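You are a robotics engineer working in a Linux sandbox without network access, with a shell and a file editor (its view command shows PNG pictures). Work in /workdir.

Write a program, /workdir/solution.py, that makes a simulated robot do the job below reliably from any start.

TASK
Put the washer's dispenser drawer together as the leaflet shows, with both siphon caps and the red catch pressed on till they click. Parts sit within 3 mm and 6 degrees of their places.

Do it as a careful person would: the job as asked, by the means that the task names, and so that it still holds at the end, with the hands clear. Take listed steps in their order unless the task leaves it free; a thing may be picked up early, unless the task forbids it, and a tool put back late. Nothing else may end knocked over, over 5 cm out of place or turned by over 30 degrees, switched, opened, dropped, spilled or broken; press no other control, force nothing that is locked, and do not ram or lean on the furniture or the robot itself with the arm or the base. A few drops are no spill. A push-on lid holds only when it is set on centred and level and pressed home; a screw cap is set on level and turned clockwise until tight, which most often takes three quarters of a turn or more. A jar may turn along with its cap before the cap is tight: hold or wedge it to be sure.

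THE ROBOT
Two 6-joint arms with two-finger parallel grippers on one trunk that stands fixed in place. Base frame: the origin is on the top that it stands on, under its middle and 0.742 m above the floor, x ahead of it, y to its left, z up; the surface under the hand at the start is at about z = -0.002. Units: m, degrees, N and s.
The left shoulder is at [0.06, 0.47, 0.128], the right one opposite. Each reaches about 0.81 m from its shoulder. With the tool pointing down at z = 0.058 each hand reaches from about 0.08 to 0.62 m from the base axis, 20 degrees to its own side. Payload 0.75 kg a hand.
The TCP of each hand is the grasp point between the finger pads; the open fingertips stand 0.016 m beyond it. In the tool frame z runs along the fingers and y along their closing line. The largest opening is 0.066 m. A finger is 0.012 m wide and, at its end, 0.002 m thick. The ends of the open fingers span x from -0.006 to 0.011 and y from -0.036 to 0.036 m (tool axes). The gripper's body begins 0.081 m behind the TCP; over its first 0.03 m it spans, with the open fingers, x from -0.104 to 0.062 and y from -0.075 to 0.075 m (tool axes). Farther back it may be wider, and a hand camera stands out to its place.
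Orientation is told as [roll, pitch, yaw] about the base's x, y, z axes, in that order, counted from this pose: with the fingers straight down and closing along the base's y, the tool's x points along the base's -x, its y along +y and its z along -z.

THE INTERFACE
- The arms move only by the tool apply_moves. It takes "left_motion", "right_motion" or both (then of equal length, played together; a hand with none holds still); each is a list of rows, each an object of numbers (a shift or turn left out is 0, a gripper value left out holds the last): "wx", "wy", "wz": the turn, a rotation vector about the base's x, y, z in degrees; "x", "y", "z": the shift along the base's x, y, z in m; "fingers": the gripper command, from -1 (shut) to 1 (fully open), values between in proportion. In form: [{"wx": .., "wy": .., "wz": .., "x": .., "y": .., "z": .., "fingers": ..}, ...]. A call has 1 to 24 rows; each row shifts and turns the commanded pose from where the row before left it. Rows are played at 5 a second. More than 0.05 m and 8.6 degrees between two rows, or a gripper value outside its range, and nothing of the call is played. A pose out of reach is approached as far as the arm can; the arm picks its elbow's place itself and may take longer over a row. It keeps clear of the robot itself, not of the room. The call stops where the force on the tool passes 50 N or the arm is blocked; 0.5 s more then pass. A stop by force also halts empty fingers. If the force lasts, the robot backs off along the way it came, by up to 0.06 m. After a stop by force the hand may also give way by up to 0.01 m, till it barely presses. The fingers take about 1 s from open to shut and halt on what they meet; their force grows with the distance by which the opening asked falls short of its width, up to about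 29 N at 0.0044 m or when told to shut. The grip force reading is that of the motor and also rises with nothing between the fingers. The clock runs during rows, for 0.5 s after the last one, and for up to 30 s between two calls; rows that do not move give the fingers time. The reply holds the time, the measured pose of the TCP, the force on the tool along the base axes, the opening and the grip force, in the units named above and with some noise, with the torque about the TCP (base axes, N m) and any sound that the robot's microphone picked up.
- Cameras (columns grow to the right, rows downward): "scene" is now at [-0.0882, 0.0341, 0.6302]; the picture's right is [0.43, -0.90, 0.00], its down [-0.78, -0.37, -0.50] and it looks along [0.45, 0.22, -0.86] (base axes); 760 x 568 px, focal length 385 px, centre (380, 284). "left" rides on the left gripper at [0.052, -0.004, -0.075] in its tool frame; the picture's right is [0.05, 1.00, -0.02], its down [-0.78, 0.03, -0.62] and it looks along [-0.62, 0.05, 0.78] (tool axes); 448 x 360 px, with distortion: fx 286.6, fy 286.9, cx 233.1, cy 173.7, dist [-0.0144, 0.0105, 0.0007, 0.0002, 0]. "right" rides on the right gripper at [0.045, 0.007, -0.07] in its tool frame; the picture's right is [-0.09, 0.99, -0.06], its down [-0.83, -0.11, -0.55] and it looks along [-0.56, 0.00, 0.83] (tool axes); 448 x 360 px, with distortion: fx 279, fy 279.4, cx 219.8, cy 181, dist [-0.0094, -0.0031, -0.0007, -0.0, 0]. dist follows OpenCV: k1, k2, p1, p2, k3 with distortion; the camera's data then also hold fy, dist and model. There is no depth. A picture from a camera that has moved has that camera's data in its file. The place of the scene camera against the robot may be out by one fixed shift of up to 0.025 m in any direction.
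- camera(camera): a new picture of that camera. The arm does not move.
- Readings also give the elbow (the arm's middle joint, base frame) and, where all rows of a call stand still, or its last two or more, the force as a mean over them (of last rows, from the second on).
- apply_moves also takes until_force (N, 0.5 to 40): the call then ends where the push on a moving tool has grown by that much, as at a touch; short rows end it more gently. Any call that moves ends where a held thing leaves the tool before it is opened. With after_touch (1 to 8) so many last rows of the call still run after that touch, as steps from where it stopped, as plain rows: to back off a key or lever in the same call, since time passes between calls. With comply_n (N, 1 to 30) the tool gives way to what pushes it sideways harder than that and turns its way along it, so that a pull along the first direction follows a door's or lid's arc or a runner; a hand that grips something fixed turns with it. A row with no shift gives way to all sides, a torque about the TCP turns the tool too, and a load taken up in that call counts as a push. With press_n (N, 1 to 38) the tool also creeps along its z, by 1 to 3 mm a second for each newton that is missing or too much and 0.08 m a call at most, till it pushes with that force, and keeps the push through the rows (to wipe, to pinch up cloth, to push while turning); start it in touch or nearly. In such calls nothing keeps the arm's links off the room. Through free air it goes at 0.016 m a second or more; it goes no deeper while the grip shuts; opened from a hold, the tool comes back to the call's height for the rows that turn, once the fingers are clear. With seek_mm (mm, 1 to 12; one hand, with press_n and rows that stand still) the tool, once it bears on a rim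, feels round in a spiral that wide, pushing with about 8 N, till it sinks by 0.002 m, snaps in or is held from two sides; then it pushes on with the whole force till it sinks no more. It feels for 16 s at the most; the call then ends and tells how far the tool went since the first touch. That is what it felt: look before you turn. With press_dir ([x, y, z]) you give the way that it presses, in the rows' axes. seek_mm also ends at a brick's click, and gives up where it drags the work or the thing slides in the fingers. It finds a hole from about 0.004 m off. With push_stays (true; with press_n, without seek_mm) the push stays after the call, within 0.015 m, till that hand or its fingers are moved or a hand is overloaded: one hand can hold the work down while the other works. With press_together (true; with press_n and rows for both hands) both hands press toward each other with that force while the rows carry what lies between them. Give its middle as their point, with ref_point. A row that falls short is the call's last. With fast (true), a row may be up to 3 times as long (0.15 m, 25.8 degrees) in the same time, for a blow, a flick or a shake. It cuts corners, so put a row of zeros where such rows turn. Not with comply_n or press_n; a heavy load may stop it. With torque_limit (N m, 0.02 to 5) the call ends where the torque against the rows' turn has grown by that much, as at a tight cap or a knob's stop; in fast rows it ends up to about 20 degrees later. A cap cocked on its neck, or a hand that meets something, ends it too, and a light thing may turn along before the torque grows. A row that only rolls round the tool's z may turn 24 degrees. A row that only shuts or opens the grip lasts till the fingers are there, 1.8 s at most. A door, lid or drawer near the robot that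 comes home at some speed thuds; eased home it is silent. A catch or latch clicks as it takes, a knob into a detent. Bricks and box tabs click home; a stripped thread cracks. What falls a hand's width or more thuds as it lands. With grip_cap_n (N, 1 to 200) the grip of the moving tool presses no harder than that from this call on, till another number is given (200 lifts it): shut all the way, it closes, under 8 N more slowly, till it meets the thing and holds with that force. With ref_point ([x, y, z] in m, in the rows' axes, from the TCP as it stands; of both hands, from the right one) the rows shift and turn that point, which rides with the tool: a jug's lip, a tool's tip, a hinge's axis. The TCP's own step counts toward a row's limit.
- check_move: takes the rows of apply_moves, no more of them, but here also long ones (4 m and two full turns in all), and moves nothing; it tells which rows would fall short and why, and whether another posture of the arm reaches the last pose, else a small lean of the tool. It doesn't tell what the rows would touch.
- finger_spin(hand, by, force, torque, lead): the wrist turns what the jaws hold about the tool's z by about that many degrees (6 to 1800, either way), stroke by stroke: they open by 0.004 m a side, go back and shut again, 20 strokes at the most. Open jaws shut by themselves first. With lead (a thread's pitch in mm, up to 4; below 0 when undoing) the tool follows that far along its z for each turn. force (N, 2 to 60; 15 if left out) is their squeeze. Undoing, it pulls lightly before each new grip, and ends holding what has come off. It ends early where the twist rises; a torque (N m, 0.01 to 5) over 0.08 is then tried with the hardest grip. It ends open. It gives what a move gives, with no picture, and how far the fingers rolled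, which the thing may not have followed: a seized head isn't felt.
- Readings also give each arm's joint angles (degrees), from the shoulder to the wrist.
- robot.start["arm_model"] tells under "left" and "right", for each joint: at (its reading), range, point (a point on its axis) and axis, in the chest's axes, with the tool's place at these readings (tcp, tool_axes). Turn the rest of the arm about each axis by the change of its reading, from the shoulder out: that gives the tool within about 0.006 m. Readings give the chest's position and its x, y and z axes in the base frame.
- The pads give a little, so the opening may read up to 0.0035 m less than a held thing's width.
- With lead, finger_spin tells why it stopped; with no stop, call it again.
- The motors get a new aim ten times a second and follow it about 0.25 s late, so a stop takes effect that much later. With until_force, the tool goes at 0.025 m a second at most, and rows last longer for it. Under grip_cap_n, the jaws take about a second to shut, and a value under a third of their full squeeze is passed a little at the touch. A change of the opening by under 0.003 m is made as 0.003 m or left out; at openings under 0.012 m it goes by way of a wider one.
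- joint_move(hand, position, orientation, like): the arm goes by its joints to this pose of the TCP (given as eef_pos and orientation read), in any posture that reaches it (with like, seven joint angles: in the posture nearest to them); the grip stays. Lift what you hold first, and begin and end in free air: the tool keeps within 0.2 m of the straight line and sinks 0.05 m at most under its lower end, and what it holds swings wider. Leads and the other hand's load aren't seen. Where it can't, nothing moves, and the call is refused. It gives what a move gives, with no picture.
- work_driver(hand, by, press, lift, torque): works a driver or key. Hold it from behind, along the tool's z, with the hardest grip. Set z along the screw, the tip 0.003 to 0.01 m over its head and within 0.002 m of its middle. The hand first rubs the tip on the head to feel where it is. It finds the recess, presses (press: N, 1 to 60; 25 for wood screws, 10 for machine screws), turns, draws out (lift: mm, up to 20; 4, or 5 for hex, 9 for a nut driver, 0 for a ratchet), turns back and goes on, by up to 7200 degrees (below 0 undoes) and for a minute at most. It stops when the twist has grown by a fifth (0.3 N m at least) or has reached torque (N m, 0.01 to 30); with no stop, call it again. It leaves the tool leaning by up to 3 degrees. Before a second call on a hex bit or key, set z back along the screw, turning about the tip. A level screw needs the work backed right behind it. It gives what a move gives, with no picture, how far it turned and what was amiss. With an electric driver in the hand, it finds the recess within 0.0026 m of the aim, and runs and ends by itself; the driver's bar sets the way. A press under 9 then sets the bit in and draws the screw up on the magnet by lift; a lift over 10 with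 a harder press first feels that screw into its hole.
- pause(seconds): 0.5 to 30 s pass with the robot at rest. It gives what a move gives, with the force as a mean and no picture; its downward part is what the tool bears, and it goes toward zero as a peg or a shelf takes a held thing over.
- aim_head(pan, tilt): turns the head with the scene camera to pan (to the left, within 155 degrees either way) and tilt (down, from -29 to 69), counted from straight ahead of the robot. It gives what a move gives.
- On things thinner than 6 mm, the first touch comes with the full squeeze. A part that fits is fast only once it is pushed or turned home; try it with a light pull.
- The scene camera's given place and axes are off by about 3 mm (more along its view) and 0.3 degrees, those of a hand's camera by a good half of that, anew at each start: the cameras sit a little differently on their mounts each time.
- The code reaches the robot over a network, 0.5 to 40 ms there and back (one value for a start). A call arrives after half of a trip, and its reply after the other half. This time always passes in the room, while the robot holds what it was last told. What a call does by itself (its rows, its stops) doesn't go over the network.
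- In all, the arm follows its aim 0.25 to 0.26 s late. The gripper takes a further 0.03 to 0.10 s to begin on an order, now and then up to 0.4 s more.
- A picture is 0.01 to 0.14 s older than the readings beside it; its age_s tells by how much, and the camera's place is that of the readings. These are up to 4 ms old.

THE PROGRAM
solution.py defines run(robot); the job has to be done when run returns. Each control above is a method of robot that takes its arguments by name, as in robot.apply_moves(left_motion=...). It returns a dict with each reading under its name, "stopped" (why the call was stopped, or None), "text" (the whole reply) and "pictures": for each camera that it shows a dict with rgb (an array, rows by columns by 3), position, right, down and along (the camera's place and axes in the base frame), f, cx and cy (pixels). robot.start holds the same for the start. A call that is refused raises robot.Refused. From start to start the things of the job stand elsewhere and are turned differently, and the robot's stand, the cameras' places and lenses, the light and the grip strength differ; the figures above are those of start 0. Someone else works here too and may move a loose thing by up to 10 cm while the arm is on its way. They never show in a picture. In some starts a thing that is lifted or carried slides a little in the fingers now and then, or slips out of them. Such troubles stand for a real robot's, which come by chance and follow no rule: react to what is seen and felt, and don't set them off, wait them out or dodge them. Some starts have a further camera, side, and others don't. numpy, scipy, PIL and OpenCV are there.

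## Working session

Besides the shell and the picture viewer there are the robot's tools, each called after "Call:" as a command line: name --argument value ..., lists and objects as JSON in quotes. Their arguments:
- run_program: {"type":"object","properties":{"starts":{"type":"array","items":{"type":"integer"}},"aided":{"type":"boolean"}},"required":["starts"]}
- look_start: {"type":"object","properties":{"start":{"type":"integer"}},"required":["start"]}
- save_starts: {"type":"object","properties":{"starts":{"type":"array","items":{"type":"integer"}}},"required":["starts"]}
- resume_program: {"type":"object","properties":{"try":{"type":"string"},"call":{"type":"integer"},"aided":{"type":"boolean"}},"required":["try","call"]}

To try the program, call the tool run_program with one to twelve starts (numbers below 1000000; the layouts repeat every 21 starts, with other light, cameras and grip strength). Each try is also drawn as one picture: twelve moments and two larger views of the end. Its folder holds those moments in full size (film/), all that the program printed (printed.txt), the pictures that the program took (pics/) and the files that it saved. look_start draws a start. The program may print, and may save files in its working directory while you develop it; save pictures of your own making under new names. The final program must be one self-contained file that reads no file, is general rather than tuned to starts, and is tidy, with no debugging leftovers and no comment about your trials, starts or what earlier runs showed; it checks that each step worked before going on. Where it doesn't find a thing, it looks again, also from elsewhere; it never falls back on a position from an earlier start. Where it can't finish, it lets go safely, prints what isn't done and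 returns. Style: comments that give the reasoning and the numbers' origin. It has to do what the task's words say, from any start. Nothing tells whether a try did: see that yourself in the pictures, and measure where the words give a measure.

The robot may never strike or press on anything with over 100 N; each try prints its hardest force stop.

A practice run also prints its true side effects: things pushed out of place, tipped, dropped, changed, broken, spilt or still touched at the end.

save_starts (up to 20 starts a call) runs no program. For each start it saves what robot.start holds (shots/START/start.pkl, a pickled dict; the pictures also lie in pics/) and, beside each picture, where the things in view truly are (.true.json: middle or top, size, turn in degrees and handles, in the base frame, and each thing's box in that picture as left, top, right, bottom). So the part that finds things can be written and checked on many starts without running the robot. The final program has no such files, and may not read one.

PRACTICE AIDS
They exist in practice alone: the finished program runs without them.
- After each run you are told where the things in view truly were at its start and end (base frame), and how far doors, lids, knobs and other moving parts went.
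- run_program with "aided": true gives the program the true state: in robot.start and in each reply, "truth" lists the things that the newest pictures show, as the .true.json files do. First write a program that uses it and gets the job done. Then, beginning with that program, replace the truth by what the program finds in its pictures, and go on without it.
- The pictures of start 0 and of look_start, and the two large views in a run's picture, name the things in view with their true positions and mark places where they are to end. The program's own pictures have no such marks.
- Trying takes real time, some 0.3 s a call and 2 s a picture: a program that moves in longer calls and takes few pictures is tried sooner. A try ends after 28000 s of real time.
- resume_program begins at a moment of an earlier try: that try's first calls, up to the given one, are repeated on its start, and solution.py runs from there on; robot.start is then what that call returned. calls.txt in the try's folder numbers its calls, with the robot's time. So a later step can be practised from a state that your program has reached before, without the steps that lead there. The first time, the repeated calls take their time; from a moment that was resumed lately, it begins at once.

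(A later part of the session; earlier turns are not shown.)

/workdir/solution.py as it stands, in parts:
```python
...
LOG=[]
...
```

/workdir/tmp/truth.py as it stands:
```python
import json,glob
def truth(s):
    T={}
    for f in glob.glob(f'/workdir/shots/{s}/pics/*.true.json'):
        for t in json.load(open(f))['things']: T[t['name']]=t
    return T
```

```bash
cd /workdir; ls runs/004_start20 runs/004_start20/pics; cut -c1-260 runs/004_start20/printed.txt | grep -v "^camera" | head -90
```

```text
runs/004_start20:
calls.txt
film
film.png
log.pkl
pics
printed.txt
solution.py

runs/004_start20/pics:
000_left.json
000_left.png
000_right.json
000_right.png
000_scene.json
000_scene.png
000_side.json
000_side.png
005_left.json
005_left.png
010_left.json
010_left.png
013_left.json
013_left.png
019_left.json
019_left.png
021_left.json
021_left.png
024_left.json
024_left.png
026_left.json
026_left.png
029_left.json
029_left.png
031_left.json
031_left.png
033_left.json
033_left.png
036_left.json
036_left.png
038_left.json
038_left.png
040_left.json
040_left.png
043_left.json
043_left.png
045_left.json
045_left.png
048_left.json
048_left.png
050_left.json
050_left.png
053_left.json
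053_left.png
055_left.json
055_left.png
057_left.json
057_left.png
061_right.json
061_right.png
063_right.json
063_right.png
066_right.json
066_right.png
068_right.json
068_right.png
071_right.json
071_right.png
073_right.json
073_right.png
075_right.json
075_right.png
078_right.json
078_right.png
dict_keys(['stopped', 'text', 't', 'left_eef_pos', 'left_orientation', 'left_force', 'left_wrist_torque', 'left_width', 'left_grasp_force', 'left_joint angles', 'left_elbow', 'right_eef_pos', 'right_orientation', 'right_force', 'right_wrist_torque', 'right_wid
[{'name': 'dispenser drawer', 'centre': [0.226, 0.1, 0.022], 'size': [0.137, 0.201, 0.06], 'yaw': 107.0, 'tilt': 0, 'foot_top_z': [-0.008, 0.052]}, {'name': 'softener insert', 'centre': [0.462, 0.161, 0.017], 'size': [0.056, 0.088, 0.049], 'yaw': 86.0, 'tilt':
apply_moves {} 0.55s None None 1.2 [0.4469, 0.3661, 0.219] [0.3, 1.2, -0.1] [-5.5, 0.6, -4.7]
t: 1.2
left_eef_pos: [0.4469, 0.3661, 0.219]
left_orientation: [0.3, 1.2, -0.1]
left_force: [-5.5, 0.6, -4.7]
left_wrist_torque: [-0.08, -0.18, 0.01]
left_width: 0.066
left_grasp_force: 0.1
left_joint angles: [15.0, 8.9, 0.0, 80.5, 0.1, 91.9, 14.9]
left_elbow: [0.1621, 0.4429, 0.4152]
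right_eef_pos: [0.3509, -0.0374, 0.2099]
right_orientation: [-0.9, 0.6, 0.3]
right_force: [0.4, 0.1, 0.1]
right_wrist_torque: [-0.1, 0.0, -0.05]
right_width: 0.066
right_grasp_force: 0.0
right_joint angles: [56.1, 40.4, 0.0, 31.7, 0.0, 109.0, 55.8]
right_elbow: [0.1939, -0.271, 0.3181]
left joints allow a turn about the tool's z of: [190.0, -160.0]
chest position: [-0.0001, 0.0001, 0.128]
chest axes: [[1.0, 0.0, 0.0], [0.0, 1.0, 0.0], [0.0, 0.0, 1.0]]
apply_moves {} 0.29s None None 2.0 [0.4469, 0.3661, 0.219] [0.3, 1.2, -0.1] [-4.4, 0.7, -2.5]
apply_moves {} 0.31s None None 2.7 [0.4489, 0.366, 0.2141] [0.1, 0.7, -0.1] [4.0, -0.7, 3.4]
apply_moves {} 0.47s None None 3.8 [0.3915, 0.3657, 0.2127] [0.3, 1.2, 0.0] [7.8, -2.4, 2.8]
taken
check_move {} 0.08s None None None None None None
left hand would fall short: row 1 (row 1: the arm is stretched; short by 0.307 m and 0.0 degrees; no clear posture reaches the last pose from here)
REFUSED joint_move {'hand': 'left', 'position': [0.589859033113871, 0.23662258608801082, 0.24325073853798584], 'orientation': [0, -15, 0]} it found no way there; nothing moved
joint_move {'hand': 'left', 'position': [0.5198590331138709, 0.23662258608801082, 0.14325073853798584], 'orientation': [0, -15, 0]} 0.62s None None 5.1 [0.5151, 0.2388, 0.1346] [0.6, -13.3, -0.3] [-6.9, 3.7, -1.8]
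REFUSED joint_move {'hand': 'left', 'position': [0.589859033113871, 0.14662258608801082, 0.24325073853798584], 'orientation': [0, -15, 0]} it found no way there; nothing moved
joint_move {'hand': 'left', 'position': [0.5198590331138709, 0.14662258608801082, 0.14325073853798584], 'orientation': [0, -15, 0]} 0.54s None None 6.3 [0.5158, 0.1472, 0.1337] [0.7, -13.8, -0.6] [-9.4, 7.7, -2.9]
REFUSED joint_move {'hand': 'left', 'position': [0.589859033113871, 0.06662258608801083, 0.24325073853798584], 'orientation': [0, -15, 0]} it found no way there; nothing moved
REFUSED joint_move {'hand': 'left', 'position': [0.5198590331138709, 0.06662258608801083, 0.14325073853798584], 'orientation': [0, -15, 0]} it found no way there; nothing moved
REFUSED joint_move {'hand': 'left', 'position': [0.589859033113871, -0.02337741391198917, 0.24325073853798584], 'orientation': [0, -15, 0]} it found no way there; nothing moved
REFUSED joint_move {'hand': 'left', 'position': [0.5198590331138709, -0.02337741391198917, 0.14325073853798584], 'orientation': [0, -15, 0]} it found no way there; nothing moved
joint_move {'hand': 'left', 'position': [0.141780785753833, 0.07486255023288087, 0.15433753745995044], 'orientation': [0, 0, 0]} 0.75s None None 8.1 [0.1419, 0.0749, 0.1433] [1.6, 0.2, -0.1] [2.3, -8.1, 1.1]
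joint_move {'hand': 'left', 'position': [0.1621207227922361, 0.16036725414038536, 0.15433753745995044], 'orientation': [0, 0, -60]} 0.71s None None 9.7 [0.1606, 0.1603, 0.1475] [0.4, 1.4, -59.8] [2.3, -7.2, 1.4]
joint_move {'hand': 'left', 'position': [0.2463399370384031, 0.1855047039075045, 0.15433753745995044], 'orientation': [0, 0, -120]} 0.78s None None 11.4 [0.2436, 0.1886, 0.1486] [-1.0, 0.5, -120.1] [-2.9, 3.7, -0.9]
joint_move {'hand': 'left', 'position': [0.3045746627989673, 0.13938006850000154, 0.15433753745995044], 'orientation': [0, 0, -170]} 0.67s None None 12.8 [0.3015, 0.1413, 0.1481] [-0.8, -0.3, -169.8] [-3.6, 6.2, -1.9]
joint_move {'hand': 'left', 'position': [0.2056600629615969, 0.014495296092495509, 0.15433753745995044], 'orientation': [0, 0, 60]} 1.66s None None 16.8 [0.2055, 0.0185, 0.1469] [0.9, -1.1, 59.8] [-2.2, 7.2, -1.0]
joint_move {'hand': 'left', 'position': [0.41102021268316746, 0.14157459325903682, 0.09970747320574277], 'orientation': [0, 0, 0]} 0.81s None None 18.6 [0.4101, 0.142, 0.097] [0.5, 0.3, 0.4] [1.1, -0.4, 2.5]
joint_move {'hand': 'left', 'position': [0.4425745932590368, 0.21197978731683262, 0.09970747320574277], 'orientation': [0, 0, -90]} 0.85s None None 20.7 [0.4406, 0.2118, 0.085] [-1.6, 1.1, -89.9] [7.5, -5.6, -1.1]
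joint_move {'hand': 'left', 'position': [0.508832103315523, 0.18898283832933183, 0.09970747320574277], 'orientation': [0, 0, -170]} 0.76s None None 22.5 [0.5048, 0.1889, 0.0917] [-0.8, -0.8, -169.8] [-8.9, 6.0, -1.7]
joint_move {'hand': 'left', 'position': [0.39402021268316745, 0.2655745932590368, 0.09970747320574277], 'orientation': [0, 0, 0]} 1.26s None None 25.4 [0.3926, 0.2657, 0.0892] [0.9, 1.6, -0.5] [7.0, -4.5, 0.1]
joint_move {'hand': 'left', 'position': [0.4255745932590368, 0.33597978731683253, 0.09970747320574277], 'orientation': [0, 0, -90]} 0.86s None None 27.4 [0.4243, 0.3353, 0.0894] [-1.5, 0.7, -89.8] [5.5, -2.0, -0.3]
joint_move {'hand': 'left', 'position': [0.4918321033155231, 0.31298283832933177, 0.09970747320574277], 'orientation': [0, 0, -170]} 0.77s None None 29.2 [0.4881, 0.3134, 0.0924] [-0.6, -0.8, -169.9] [-7.3, 2.8, -1.3]
joint_move {'hand': 'left', 'position': [0.28102021268316746, 0.29757459325903685, 0.08570747320574279], 'orientation': [0, 0, 0]} 1.60s None None 32.4 [0.2805, 0.2983, 0.0813] [0.7, 0.8, -0.2] [4.2, -3.2, -0.2]
joint_move {'hand': 'left', 'position': [0.3125745932590368, 0.36797978731683256, 0.08570747320574279], 'orientation': [0, 0, -90]} 0.91s None None 34.5 [0.3118, 0.3675, 0.081] [-1.0, 0.6, -90.0] [4.9, -1.9, -1.5]
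joint_move {'hand': 'left', 'position': [0.378832103315523, 0.3449828383293318, 0.08570747320574279], 'orientation': [0, 0, -170]} 0.78s None None 36.2 [0.3738, 0.3457, 0.0806] [-0.5, -0.6, -169.9] [-6.6, 1.4, -0.4]
joint_move {'hand': 'left', 'position': [0.2330202126831674, 0.2155745932590368, 0.08470747320574279], 'orientation': [0, 0, 0]} 1.50s None None 39.6 [0.2336, 0.2164, 0.0786] [0.8, 0.7, 0.0] [3.3, -4.5, -0.8]
joint_move {'hand': 'left', 'position': [0.26457459325903676, 0.28597978731683255, 0.08470747320574279], 'orientation': [0, 0, -90]} 0.93s None None 41.7 [0.2634, 0.2859, 0.0801] [-1.0, 0.9, -90.0] [4.8, -4.4, -0.4]
joint_move {'hand': 'left', 'position': [0.330832103315523, 0.26298283832933184, 0.08470747320574279], 'orientation': [0, 0, -170]} 0.84s None None 43.5 [0.3268, 0.2657, 0.0791] [-0.6, -0.7, -170.0] [-5.2, 3.2, -0.9]
joint_move {'hand': 'left', 'position': [0.3, 0.45, 0.25], 'orientation': [0, 0, 0]} 1.19s None None 46.0 [0.2993, 0.4498, 0.2418] [0.1, 1.6, -0.2] [-0.5, 0.0, -4.0]
joint_move {'hand': 'right', 'position': [0.28650241909247814, -0.052772357047455046, 0.10404978497637735], 'orientation': [0, 0, 0]} 0.94s None None 47.7 [0.2992, 0.4498, 0.2419] [0.1, 1.7, -0.2] [-0.4, -0.4, -3.6]
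joint_move {'hand': 'right', 'position': [0.349772357047455, -0.11849758090752184, 0.10404978497637735], 'orientation': [0, 0, 90]} 0.98s None None 49.7 [0.2992, 0.4498, 0.2419] [0.1, 1.7, -0.2] [1.3, -0.7, -3.8]
joint_move {'hand': 'right', 'position': [0.41430453976672454, -0.06640887968611361, 0.10404978497637735], 'orientation': [0, 0, 170]} 1.07s None None 51.5 [0.2992, 0.4498, 0.2419] [0.1, 1.7, -0.2] [-0.8, 0.6, -4.3]
joint_move {'hand': 'right', 'position': [0.3410091049090805, 0.009730895689794732, 0.10404978497637733], 'orientation': [0, 0, -80]} 1.93s None None 55.6 [0.2992, 0.4498, 0.2419] [0.1, 1.7, -0.2] [-0.2, -0.6, -4.8]
joint_move {'hand': 'right', 'position': [0.11850241909247816, -0.10877235704745504, 0.10704978497637735], 'orientation': [0, 0, 0]} 1.03s None None 57.6 [0.2992, 0.4498, 0.2419] [0.1, 1.7, -0.2] [-0.9, 1.2, -4.1]
joint_move {'hand': 'right', 'position': [0.18177235704745504, -0.17449758090752182, 0.10704978497637735], 'orientation': [0, 0, 90]} 0.91s None None 59.7 [0.2992, 0.4498, 0.2419] [0.1, 1.7, -0.2] [0.0, 0.7, -4.3]
joint_move {'hand': 'right', 'position': [0.2463045397667246, -0.12240887968611361, 0.10704978497637735], 'orientation': [0, 0, 170]} 0.86s None None 61.5 [0.2992, 0.4498, 0.2419] [0.1, 1.7, -0.2] [-0.5, 0.3, -3.4]
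joint_move {'hand': 'right', 'position': [0.1730091049090805, -0.04626910431020527, 0.10704978497637734], 'orientation': [0, 0, -80]} 1.95s None None 65.6 [0.2992, 0.4498, 0.2419] [0.1, 1.7, -0.2] [0.0, -0.4, -3.9]
```

```bash
cd /workdir; cat > tmp/mont.py <<'E'
import sys,cv2,numpy as np
def mont(files,out,cols=3,scale=1.0,rot=True,labels=None):
    ims=[]
    for i,f in enumerate(files):
        im=cv2.imread(f) if isinstance(f,str) else f
        if rot: im=im[::-1,::-1]
        im=cv2.resize(im,None,fx=scale,fy=scale,interpolation=cv2.INTER_CUBIC if scale>1 else cv2.INTER_AREA)
        im=np.ascontiguousarray(im)
        lab=labels[i] if labels else (f.split('/')[-1][:-4] if isinstance(f,str) else str(i))
        cv2.putText(im,lab,(4,14),0,0.5,(0,255,255),1)
        ims.append(im)
    H=max(i.shape[0] for i in ims);W=max(i.shape[1] for i in ims)
    rows=(len(ims)+cols-1)//cols
    M=np.zeros((rows*H,cols*W,3),np.uint8)
    for i,im in enumerate(ims): M[i//cols*H:i//cols*H+im.shape[0],i%cols*W:i%cols*W+im.shape[1]]=im
    cv2.imwrite(out,M)
if __name__=='__main__':
    mont(sys.argv[4:],sys.argv[1],int(sys.argv[2]),float(sys.argv[3]))
E
P=runs/004_start20/pics; python tmp/mont.py tmp/a.png 2 2 $P/010_left.png $P/013_left.png;  python tmp/mont.py tmp/b.png 2 2 $P/019_left.png $P/021_left.png $P/024_left.png $P/026_left.png
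```

```text
(no output)
```

View /workdir/tmp/a.png

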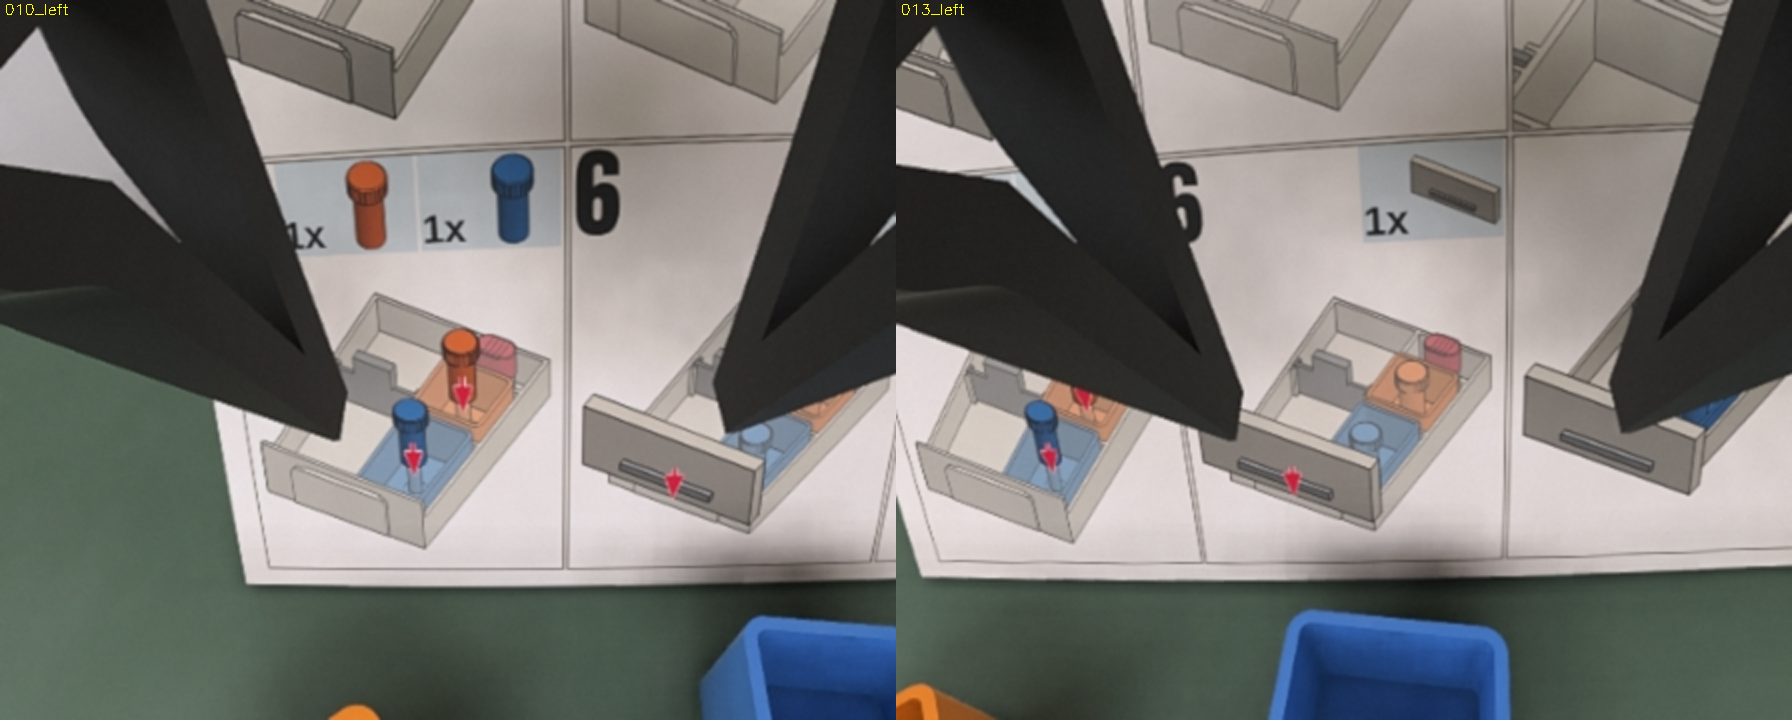

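View /workdir/tmp/b.png

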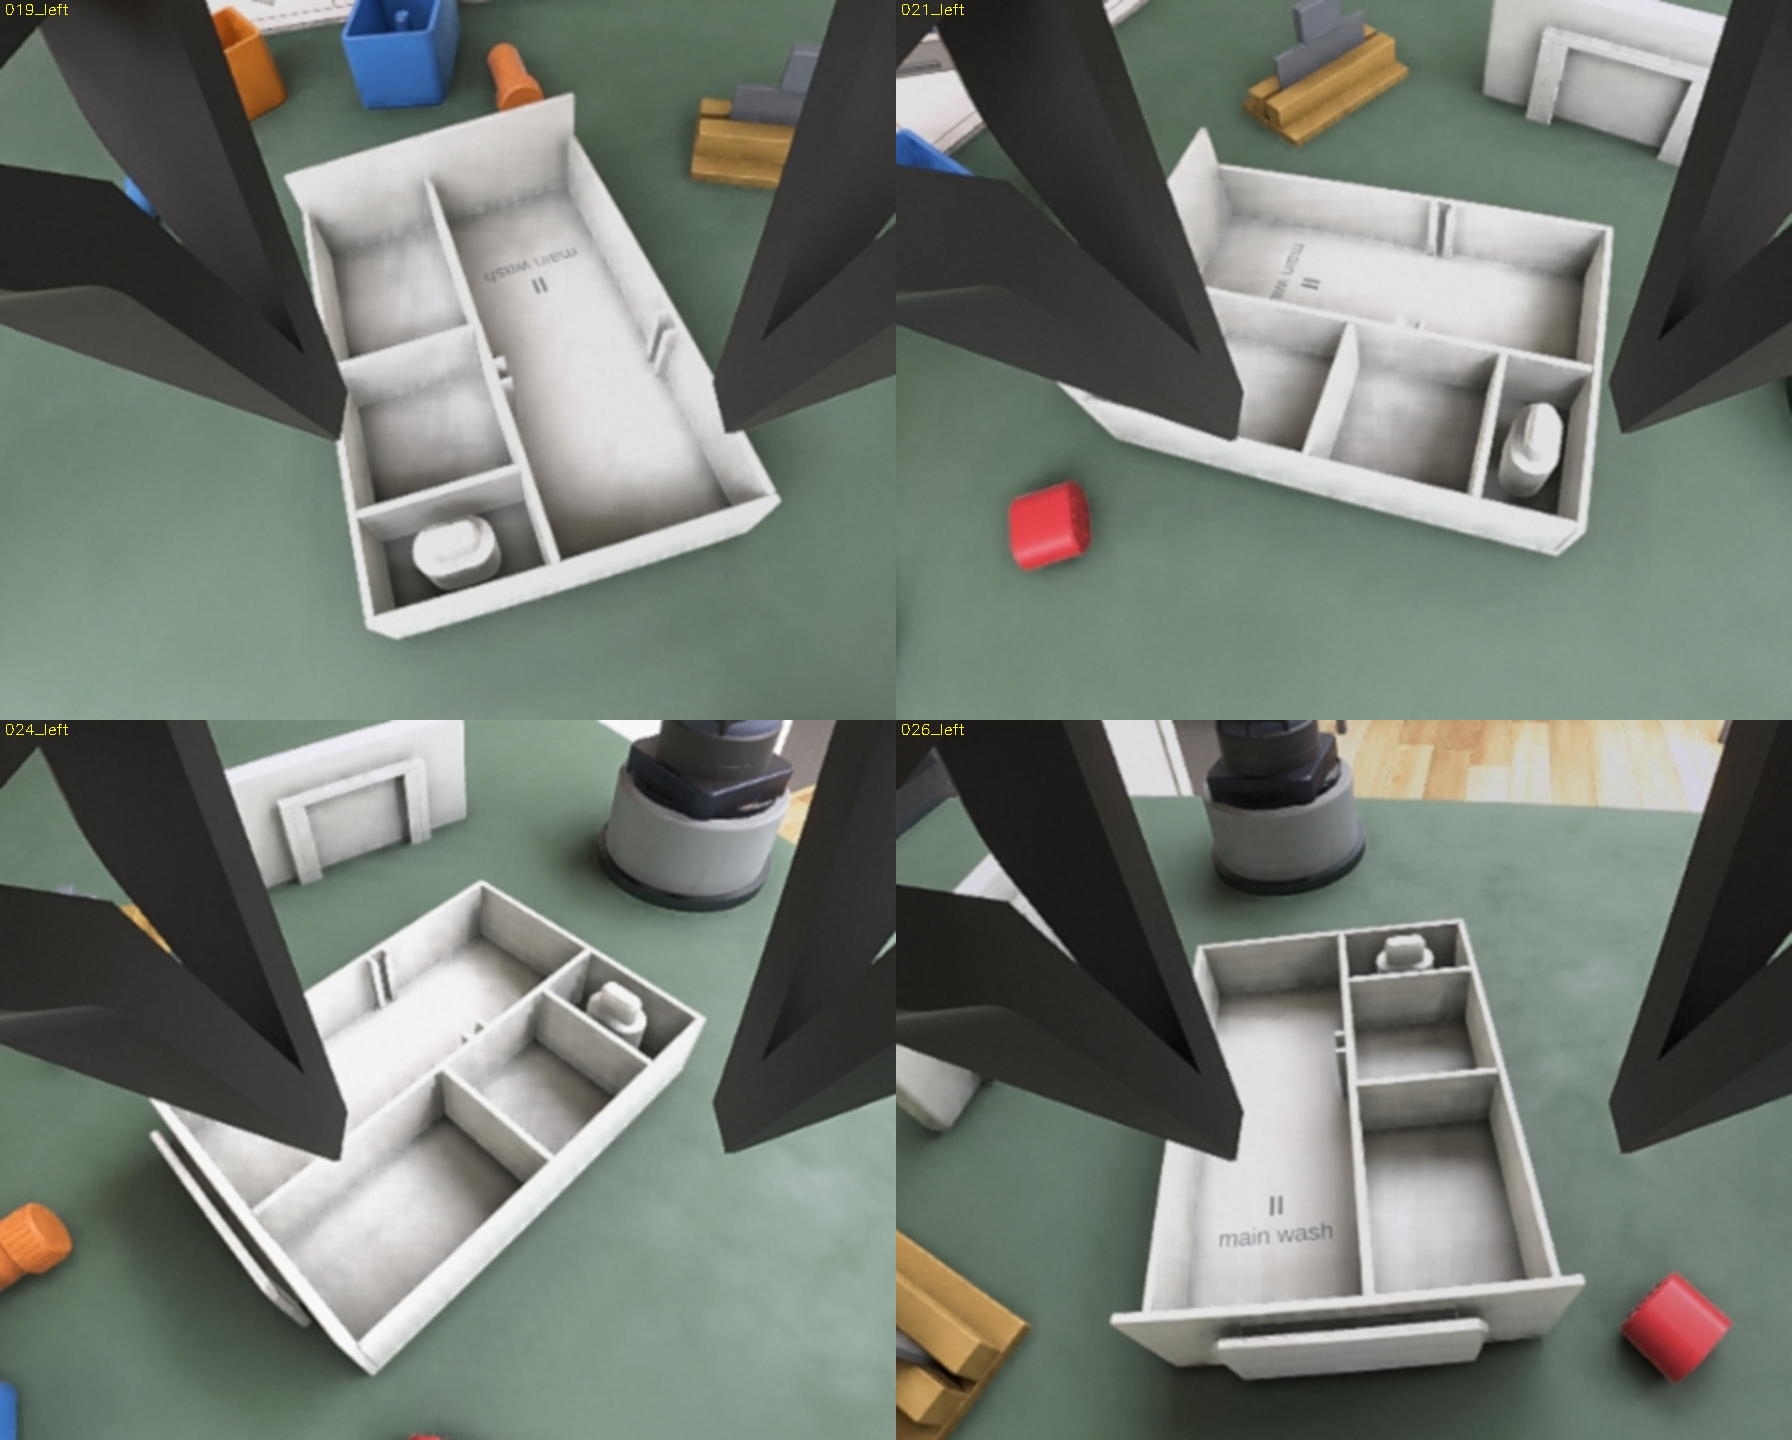

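```bash
cd /workdir; P=runs/004_start20/pics; python tmp/mont.py tmp/a.png 4 1 $P/03[1368]_left.png $P/04*_left.png $P/05*_left.png;  python tmp/mont.py tmp/b.png 4 1 $P/06*_right.png $P/07*_right.png
```

```text
(no output)
```

View /workdir/tmp/a.png

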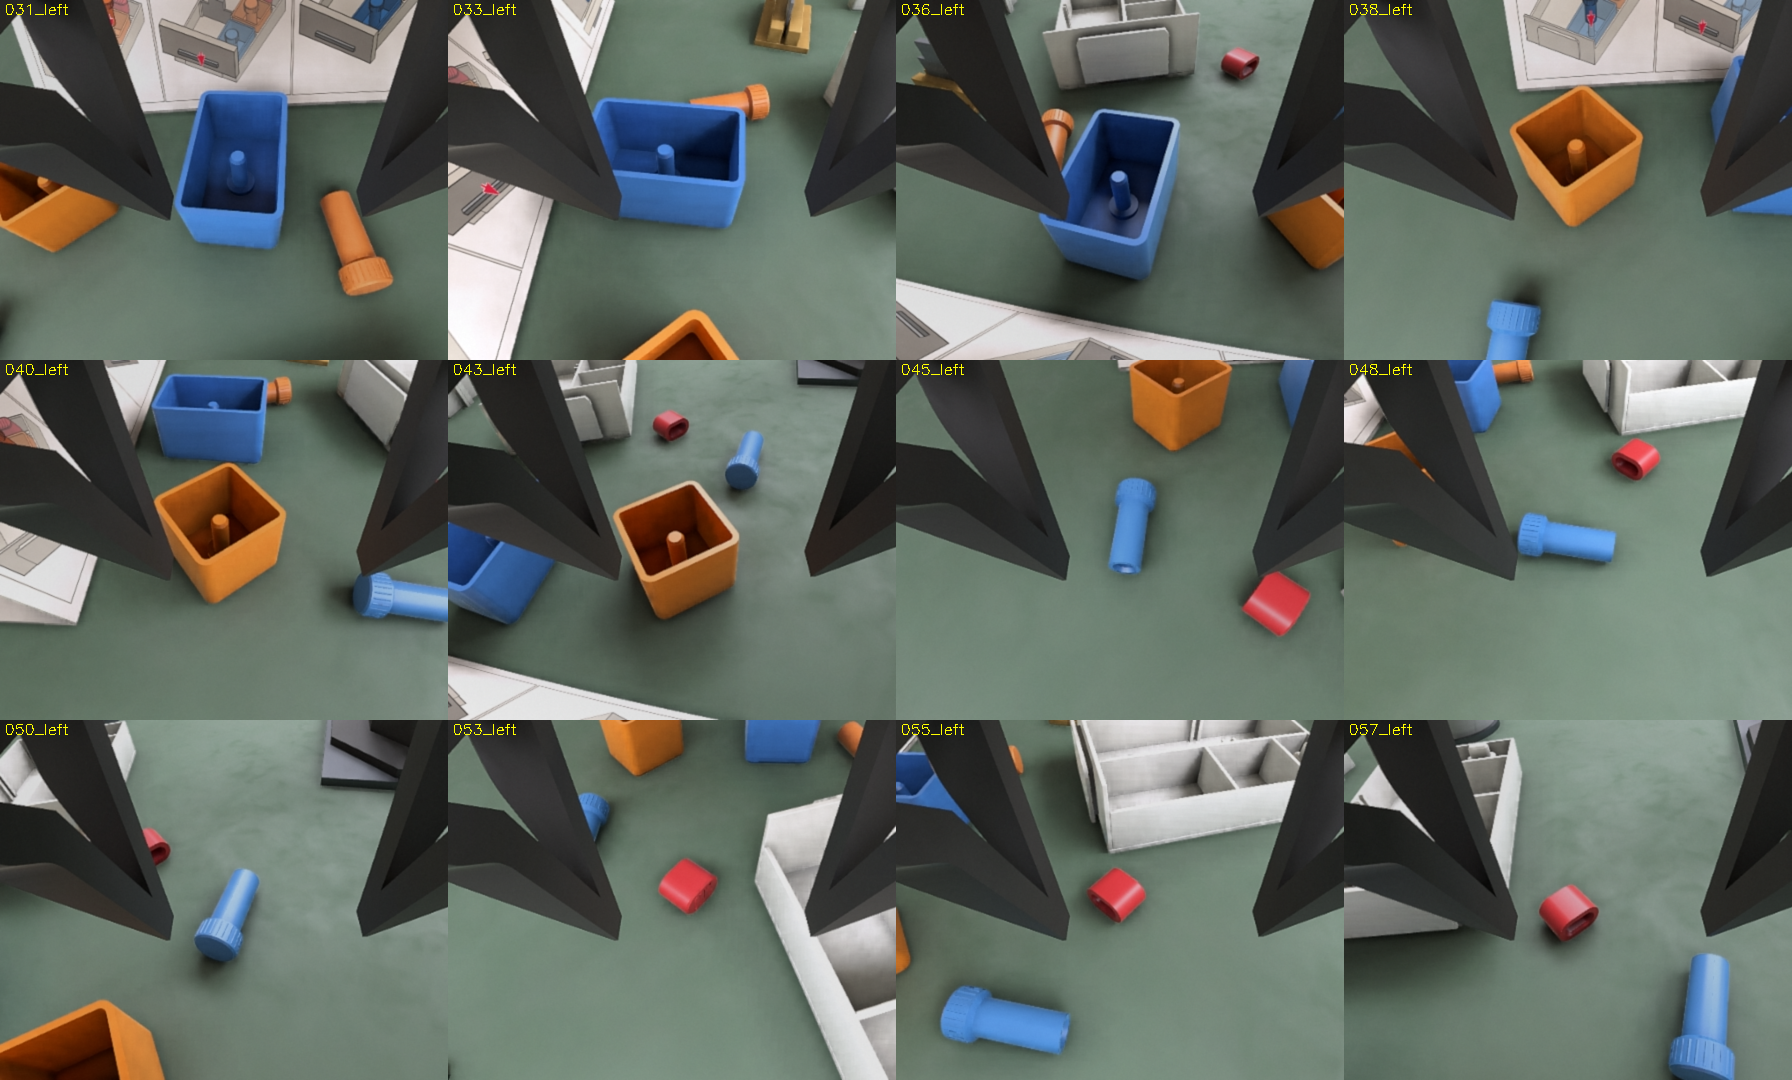

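View /workdir/tmp/b.png

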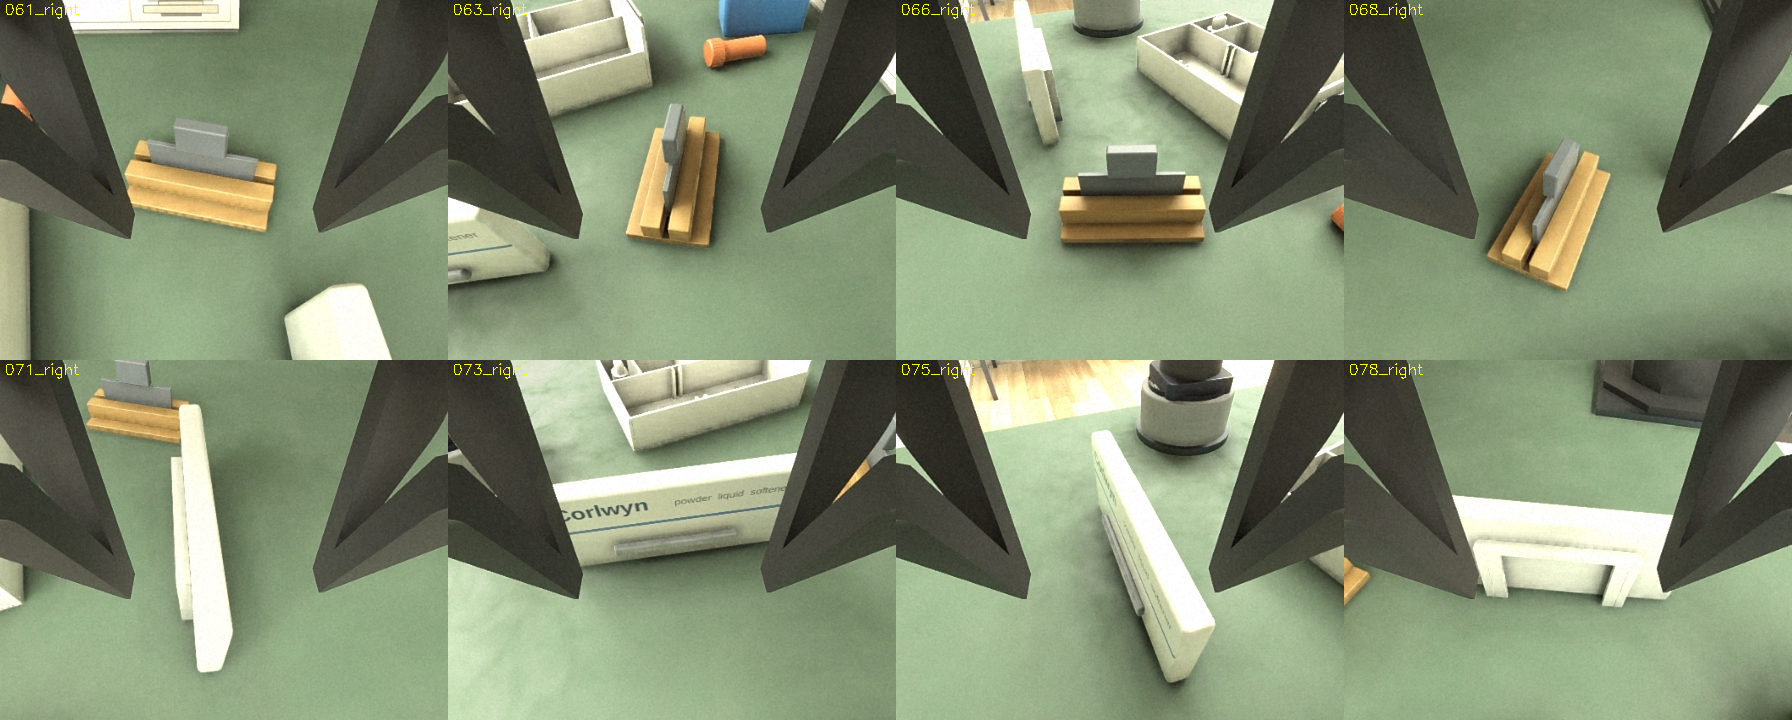

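```bash
cd /workdir; cat > tmp/fk.py <<'E'
import pickle,numpy as np
from scipy.spatial.transform import Rotation as Rot
from scipy.optimize import least_squares
L=pickle.load(open('runs/004_start20/log.pkl','rb'))
Rz=lambda a:Rot.from_euler('z',a,degrees=True).as_matrix()
Ry=lambda a:Rot.from_euler('y',a,degrees=True).as_matrix()
def fk(q,h,P):
    s=-1 if h=='left' else 1
    A=Rz(s*q[0]);B=A@Ry(q[1]);C=A@Ry(q[1]+q[3]);R=C@Rz(s*q[4])@Ry(q[5])@Rz(s*q[6])
    e=np.array([P[0],-s*P[1],P[2]])+B@[P[3],0,P[4]]
    return e,e+C@[0,0,P[5]]+R@[P[7],P[8],P[6]]
def res(P):
    o=[]
    for n,k,r in L:
        if 'left_eef_pos' in r:
            for h in('left','right'):
                e,p=fk(r[h+'_joint angles'],h,P);o+=list(p-r[h+'_eef_pos'])+list(e-r[h+'_elbow'])
    return np.array(o)
s=least_squares(res,[.06,.47,.128,.06,.3,.3,.2,0,0]);print(s.x.round(5),s.fun.std())
for n,k,r in L[3:6]: print(n,{a:b for a,b in r.items() if a not in('pictures','truth','text')})
for s in (0,1,2,3,22,23):
    d=pickle.load(open(f'shots/{s}/start.pkl','rb'))
    for h in('left','right'):
        m=d['arm_model'][h];p=np.array(m['point']);c=d['pictures'][h]
        R=np.array(m['tool_axes']).T
        print(s,h,p[1],np.linalg.norm(p[3]-p[1]).round(4),np.linalg.norm(p[5]-p[3]).round(4),np.linalg.norm(m['tcp']-p[5]).round(4),(R.T@(c['position']-d[h+'_eef_pos'])).round(4),(R.T@c['along']).round(3),c['f'])
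E
python tmp/fk.py; python - <<'E'
import cv2
im=cv2.imread('/workdir/shots/0/pics/000_scene.png')[20:255,350:615]
cv2.imwrite('/workdir/tmp/a.png',cv2.resize(im,None,fx=4,fy=4,interpolation=cv2.INTER_CUBIC))
E
```

```text
[ 6.0160e-02  4.6988e-01  1.2816e-01  5.9530e-02  2.9991e-01  2.9969e-01
  2.0003e-01 -6.0000e-05  7.0000e-05] 0.00023065647349846373
apply_moves {'stopped': None, 't': 3.8, 'left_eef_pos': [0.3915, 0.3657, 0.2127], 'left_orientation': [0.3, 1.2, 0.0], 'left_force': [7.8, -2.4, 2.8], 'left_wrist_torque': [0.01, 0.19, 0.0], 'left_width': 0.066, 'left_grasp_force': 0.0, 'left_joint angles': [17.4, -1.4, 0.0, 94.6, 0.0, 88.0, 17.4], 'left_elbow': [0.1101, 0.4541, 0.429], 'right_eef_pos': [0.3509, -0.0374, 0.2099], 'right_orientation': [-0.9, 0.6, 0.3], 'right_force': [0.0, 0.6, 0.3], 'right_wrist_torque': [-0.08, 0.01, -0.02], 'right_width': 0.066, 'right_grasp_force': 0.0, 'right_joint angles': [56.1, 40.4, 0.0, 31.7, 0.0, 109.0, 55.8], 'right_elbow': [0.1939, -0.271, 0.3181], "left joints allow a turn about the tool's z of": [190.0, -150.0], 'chest position': [-0.0001, 0.0001, 0.128], 'chest axes': [[1.0, 0.0, 0.0], [0.0, 1.0, 0.0], [0.0, 0.0, 1.0]]}
camera {'stopped': None, 'taken': ''}
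check_move {'stopped': None, 'left hand would fall short': 'row 1 (row 1: the arm is stretched; short by 0.307 m and 0.0 degrees; no clear posture reaches the last pose from here)'}
0 left [0.06 0.47 0.  ] 0.3059 0.3 0.1997 [ 0.0531 -0.0037 -0.0748] [-0.619  0.048  0.784] 286.6
0 right [ 0.06 -0.47  0.  ] 0.3059 0.3 0.1997 [ 0.0461  0.0074 -0.0699] [-0.555 -0.001  0.832] 279.0
1 left [0.06 0.47 0.  ] 0.3059 0.3 0.1997 [ 0.049   0.0015 -0.074 ] [-0.589 -0.033  0.807] 268.9
1 right [ 0.06 -0.47  0.  ] 0.3059 0.2999 0.1997 [ 0.0519 -0.0018 -0.0757] [-0.586 -0.044  0.809] 269.6
2 left [0.06 0.47 0.  ] 0.3059 0.3 0.1997 [ 0.0498  0.0002 -0.0702] [-0.552 -0.018  0.833] 245.0
2 right [ 0.06 -0.47  0.  ] 0.3059 0.3 0.1997 [ 0.0483 -0.0004 -0.0701] [-0.63  -0.05   0.775] 258.0
3 left [0.06 0.47 0.  ] 0.3059 0.3 0.1997 [ 0.0491 -0.0042 -0.071 ] [-0.643 -0.01   0.765] 294.2
3 right [ 0.06 -0.47  0.  ] 0.3059 0.2999 0.1998 [ 0.0497 -0.0006 -0.0721] [-0.534  0.016  0.846] 293.8
22 left [0.06 0.47 0.  ] 0.3059 0.3 0.1998 [ 0.0492  0.0027 -0.075 ] [-0.593 -0.022  0.805] 309.3
22 right [ 0.06 -0.47  0.  ] 0.3059 0.3 0.1998 [ 0.0486  0.0026 -0.076 ] [-0.599 -0.093  0.795] 288.3
23 left [0.06 0.47 0.  ] 0.3059 0.3 0.1998 [ 0.0474  0.0021 -0.0728] [-0.569  0.042  0.821] 284.4
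23 right [ 0.06 -0.47  0.  ] 0.3059 0.3 0.1997 [ 0.045   0.0026 -0.0697] [-0.512  0.007  0.859] 298.1
```

View /workdir/tmp/a.png

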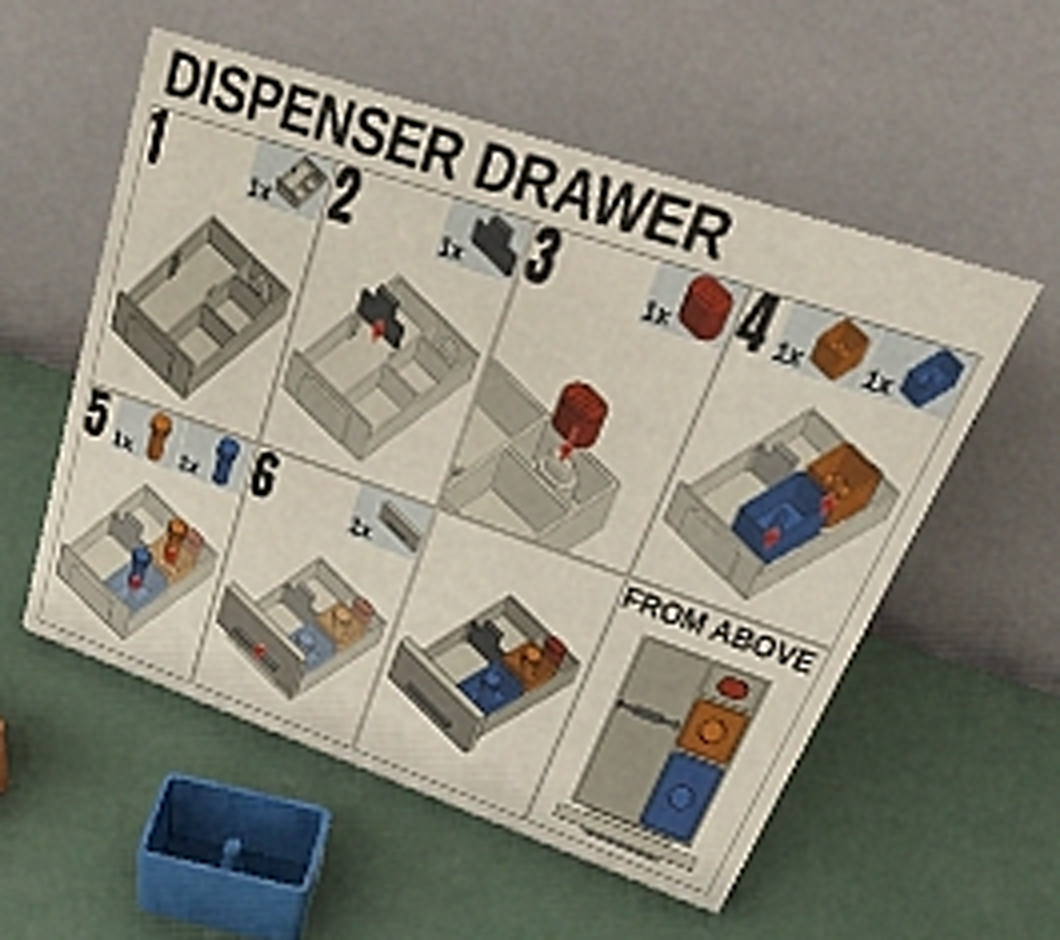

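```bash
cd /workdir; mkdir -p src exp; cat > tmp/leaf.py <<'E'
import sys; sys.path.insert(0,'/workdir/tmp')
from truth import *
import pickle,numpy as np,cv2
from mont import mont
ims=[];labs=[]
for s in range(40):
    T=truth(s)
    if 'dispenser drawer leaflet' not in T: continue
    t=T['dispenser drawer leaflet'];d=pickle.load(open(f'/workdir/shots/{s}/start.pkl','rb'))
    a=np.radians(t['yaw']);ex=np.array([np.cos(a),np.sin(a),0]);ey=np.array([-np.sin(a),np.cos(a),0]);c=np.array(t['centre']);w,dd,h=np.array(t['size'])/2
    P=np.array([c-ex*w+ey*dd+[0,0,h],c+ex*w+ey*dd+[0,0,h],c+ex*w-ey*dd-[0,0,h],c-ex*w-ey*dd-[0,0,h]])
    best=None
    for n in('scene','side'):
        if n not in d['pictures']: continue
        p=d['pictures'][n];v=P-p['position'];uv=np.c_[v@p['right'],v@p['down']]/(v@p['along'])[:,None]*p['f']+[p['cx'],p['cy']]
        A=cv2.contourArea(uv.astype('f4'))
        if best is None or A>best[0]: best=(A,uv,p)
    H=cv2.getPerspectiveTransform(best[1].astype('f4'),np.float32([[0,0],[200,0],[200,155],[0,155]]))
    ims.append(cv2.warpPerspective(best[2]['rgb'][:,:,::-1],H,(200,155)));labs.append(str(s))
mont(ims,'/workdir/tmp/a.png',7,1,False,labs)
E
python tmp/leaf.py
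cat > src/a_geom.py <<'E'
import itertools
import math

import cv2
import numpy as np
from scipy import ndimage
from scipy.spatial.transform import Rotation

MM = 0.001
DEG = math.pi / 180
UP = np.array([0.0, 0.0, 1.0])


# ----------------------------------------------------------------------------------------
# Poses (4 x 4 matrices, metres and radians)
# ----------------------------------------------------------------------------------------

def unit(v):
    v = np.asarray(v, float)
    return v / (np.linalg.norm(v, axis=-1, keepdims=True) + 1e-12)


def turn(vector):
    """Rotation matrix of a rotation vector."""
    return cv2.Rodrigues(np.asarray(vector, float))[0]


def turn_vector(matrix):
    return Rotation.from_matrix(matrix).as_rotvec()


def turn_x(a):
    c, s = math.cos(a), math.sin(a)
    return np.array([[1, 0, 0], [0, c, -s], [0, s, c]])


def turn_y(a):
    c, s = math.cos(a), math.sin(a)
    return np.array([[c, 0, s], [0, 1, 0], [-s, 0, c]])


def turn_z(a):
    c, s = math.cos(a), math.sin(a)
    return np.array([[c, -s, 0], [s, c, 0], [0, 0, 1]])


def pose(rotation=None, place=(0, 0, 0)):
    T = np.eye(4)
    if rotation is not None:
        T[:3, :3] = rotation
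    T[:3, 3] = place
    return T


def inverse(T):
    return pose(T[:3, :3].T, -T[:3, :3].T @ T[:3, 3])


def apply(T, points):
    return np.asarray(points, float) @ T[:3, :3].T + T[:3, 3]


def shifted(T, by):
    return pose(T[:3, :3], T[:3, 3] + by)


def nudged(T, step):
    """T shifted by step[:3] and turned about its own origin by step[3:], in the outer axes."""
    return pose(turn(step[3:]) @ T[:3, :3], T[:3, 3] + step[:3])


def difference(A, B):
    """The step that nudges B onto A."""
    return np.r_[A[:3, 3] - B[:3, 3], turn_vector(A[:3, :3] @ B[:3, :3].T)]


def heading(v):
    return math.atan2(v[1], v[0])


def wrapped(angle, period=2 * math.pi):
    return (angle + period / 2) % period - period / 2


def cross_matrix(v):
    return np.array([[0, -v[2], v[1]], [v[2], 0, -v[0]], [-v[1], v[0], 0]])


FINGERS_DOWN = np.diag([-1.0, 1.0, -1.0])  # the tool's axes at orientation [0, 0, 0]


def read_pose(reply, hand):
    angles = Rotation.from_euler("xyz", reply[hand + "_orientation"], degrees=True)
    return pose(angles.as_matrix() @ FINGERS_DOWN, reply[hand + "_eef_pos"])


def orientation_of(T):
    return Rotation.from_matrix(T[:3, :3] @ FINGERS_DOWN).as_euler("xyz", degrees=True)


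# ----------------------------------------------------------------------------------------
# The arm's geometry
# ----------------------------------------------------------------------------------------

class Chain:
    """Waist, shoulder, elbow and a spherical wrist, with the lengths of arm_model.

    Joint vectors hold the six real joints in radians, with the left arm's mirrored signs
    undone so that one set of formulas serves both arms.
    """

    UPPER = np.array([0.05955, 0.0, 0.3])  # shoulder to elbow with the shoulder at zero
    FORE = 0.3                             # elbow to wrist
    HAND = 0.1998                          # wrist to TCP
    REAL = [0, 1, 3, 4, 5, 6]              # the third of the seven readings is a dummy

    def __init__(self, start, hand):
        model = start["arm_model"][hand]
        side = -1.0 if hand == "left" else 1.0
        self.signs = np.array([side, 1, 1, side, 1, side])
        self.shoulder = np.array(model["point"][1]) + [0, 0, start["chest position"][2]]
        self.low, self.high = np.array(model["range"])[self.REAL].T * DEG

    def from_reading(self, angles):
        return np.array(angles)[self.REAL] * self.signs * DEG

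    def to_reading(self, q):
        return np.insert(q * self.signs / DEG, 2, 0.0)

    def frames(self, q):
        """The tool's pose, and a point on and the direction of each joint's axis."""
        waist = turn_z(q[0])
        fore = waist @ turn_y(q[1] + q[2])
        rolled = fore @ turn_z(q[3])
        tool = rolled @ turn_y(q[4]) @ turn_z(q[5])
        elbow = self.shoulder + waist @ turn_y(q[1]) @ self.UPPER
        wrist = elbow + fore[:, 2] * self.FORE
        points = np.array([self.shoulder, self.shoulder, elbow, wrist, wrist, wrist])
        axes = np.array([UP, waist[:, 1], waist[:, 1], fore[:, 2], rolled[:, 1], tool[:, 2]])
        return pose(tool, wrist + tool[:, 2] * self.HAND), points, axes

    def tool(self, q):
        return self.frames(q)[0]

    def jacobian(self, q):
        T, points, axes = self.frames(q)
        return np.vstack([np.cross(axes, T[:3, 3] - points).T, axes.T])

    def joints(self, T, near=None):
        """The elbow-up joints for a tool pose, or None where the arm is too short."""
        v = T[:3, 3] - T[:3, 2] * self.HAND - self.shoulder
        out, span = math.hypot(v[0], v[1]), np.linalg.norm(v)
        upper = np.linalg.norm(self.UPPER)
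        crook = math.atan2(self.UPPER[0], self.UPPER[2])
        cos_bend = (span ** 2 - upper ** 2 - self.FORE ** 2) / (2 * upper * self.FORE)
        if abs(cos_bend) > 1:
            return None
        bend = math.acos(cos_bend)
        lean = math.atan2(out, v[2]) - math.atan2(self.FORE * math.sin(bend),
                                                  upper + self.FORE * cos_bend)
        waist = heading(v)
        W = (turn_z(waist) @ turn_y(lean + bend)).T @ T[:3, :3]
        q = np.array([waist, lean - crook, bend + crook, math.atan2(W[1, 2], W[0, 2]),
                      math.acos(np.clip(W[2, 2], -1, 1)), math.atan2(W[2, 1], -W[2, 0])])
        return q if near is None else near + wrapped(q - near)

    def room(self, q):
        """How far the joints are from their nearest limit."""
        return min((q - self.low).min(), (self.high - q).min())
E
cat > exp/views.py <<'E'

import pickle,time
def run(robot):
    st=robot.start; LOG=[('start',{},st)]
    T={t['name']:t for t in st['truth']}
    ch={h:Chain(st,h) for h in('left','right')}
    cam={}
    for h in ch:
        c=st['pictures'][h];cam[h]=inverse(read_pose(st,h))@pose(np.c_[c['right'],c['down'],c['along']],c['position'])
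    def call(name,tag=None,**k):
        try: r=getattr(robot,name)(**k)
        except robot.Refused as e:
            print('REFUSED',name,k,e); return None
        k['tag']=tag
        if r.get('stopped'): print(r['stopped'])
        for t in r.get('truth') or []: T[t['name']]=t
        LOG.append((name,k,r)); return r
    def jm(h,P):
        q=ch[h].joints(P)
        return call('joint_move',hand=h,position=P[:3,3].tolist(),orientation=orientation_of(P).tolist(),like=ch[h].to_reading(q).tolist())
    body=np.array([[x,y,z] for x in(-.104,.062) for y in(-.075,.075) for z in(-.081,-.11)]+[[0,y,.016] for y in(-.04,.04)]+[[-.13,0,-.15],[0,0,-.2]])
    rng=np.random.default_rng(int(abs(T['dispenser drawer']['centre'][0])*1000))
    def ok(h,P,zmin=0.095):
        q=ch[h].joints(P)
        if q is None or ch[h].room(q)<5*DEG or q[4]<15*DEG or q[2]<22*DEG or abs(q[3])>100*DEG: return False
        b=apply(P,body)
        if b[:,2].min()<zmin: return False
        L=T.get('dispenser drawer leaflet',{'centre':[.55,0,0]})['centre']
        if (b[:,0]-(L[0]-0.13)-b[:,2]*0.7).max()>0: return False
        if np.hypot(b[:,0],b[:,1]).min()<0.12 or P[0,3]<0.03: return False
        return True
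    def view(h,target,dist,yaw,tilt):
        R=turn(np.r_[tilt,0])@turn_z(yaw)@FINGERS_DOWN
        return pose(R,np.array(target)-R@(cam[h][:3,2]*dist+cam[h][:3,3]))
    def park(h):
        jm(h,pose(FINGERS_DOWN,[.32,.5 if h=='left' else -.47,.25]))
    park('right')
    for h in('left','right'):
        n=0
        for i in range(3000):
            P=view(h,np.array(T['dispenser drawer']['centre'])+rng.normal(0,.012,3),rng.uniform(.19,.38),rng.uniform(-3.14,3.14),rng.normal(0,.4,2)*(rng.random()<.6))
            if ok(h,P) and jm(h,P):
                call('camera',camera=h,tag='dispenser drawer');n+=1
                if n>=(30 if h=='left' else 16): break
        if T['dispenser drawer']['size'][1]>.2005:
          for name in ['softener insert','bleach insert','softener siphon cap','release catch','liquid gate','fascia panel']:
            n=0
            for i in range(1500):
                P=view(h,np.array(T[name]['centre']),rng.uniform(.15,.22) if name!='fascia panel' else rng.uniform(.17,.3),rng.uniform(-3.14,3.14),rng.normal(0,.4,2)*(rng.random()<.7))
                if ok(h,P,.085) and jm(h,P):
                    call('camera',camera=h,tag=name);n+=1
                    if n>=(6 if (h=='right')==(name in('liquid gate','fascia panel')) else 2): break
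        park(h)
    pickle.dump(LOG,open('log.pkl','wb'))
E
cat src/a_geom.py exp/views.py > solution.py
```

```text
(no output)
```

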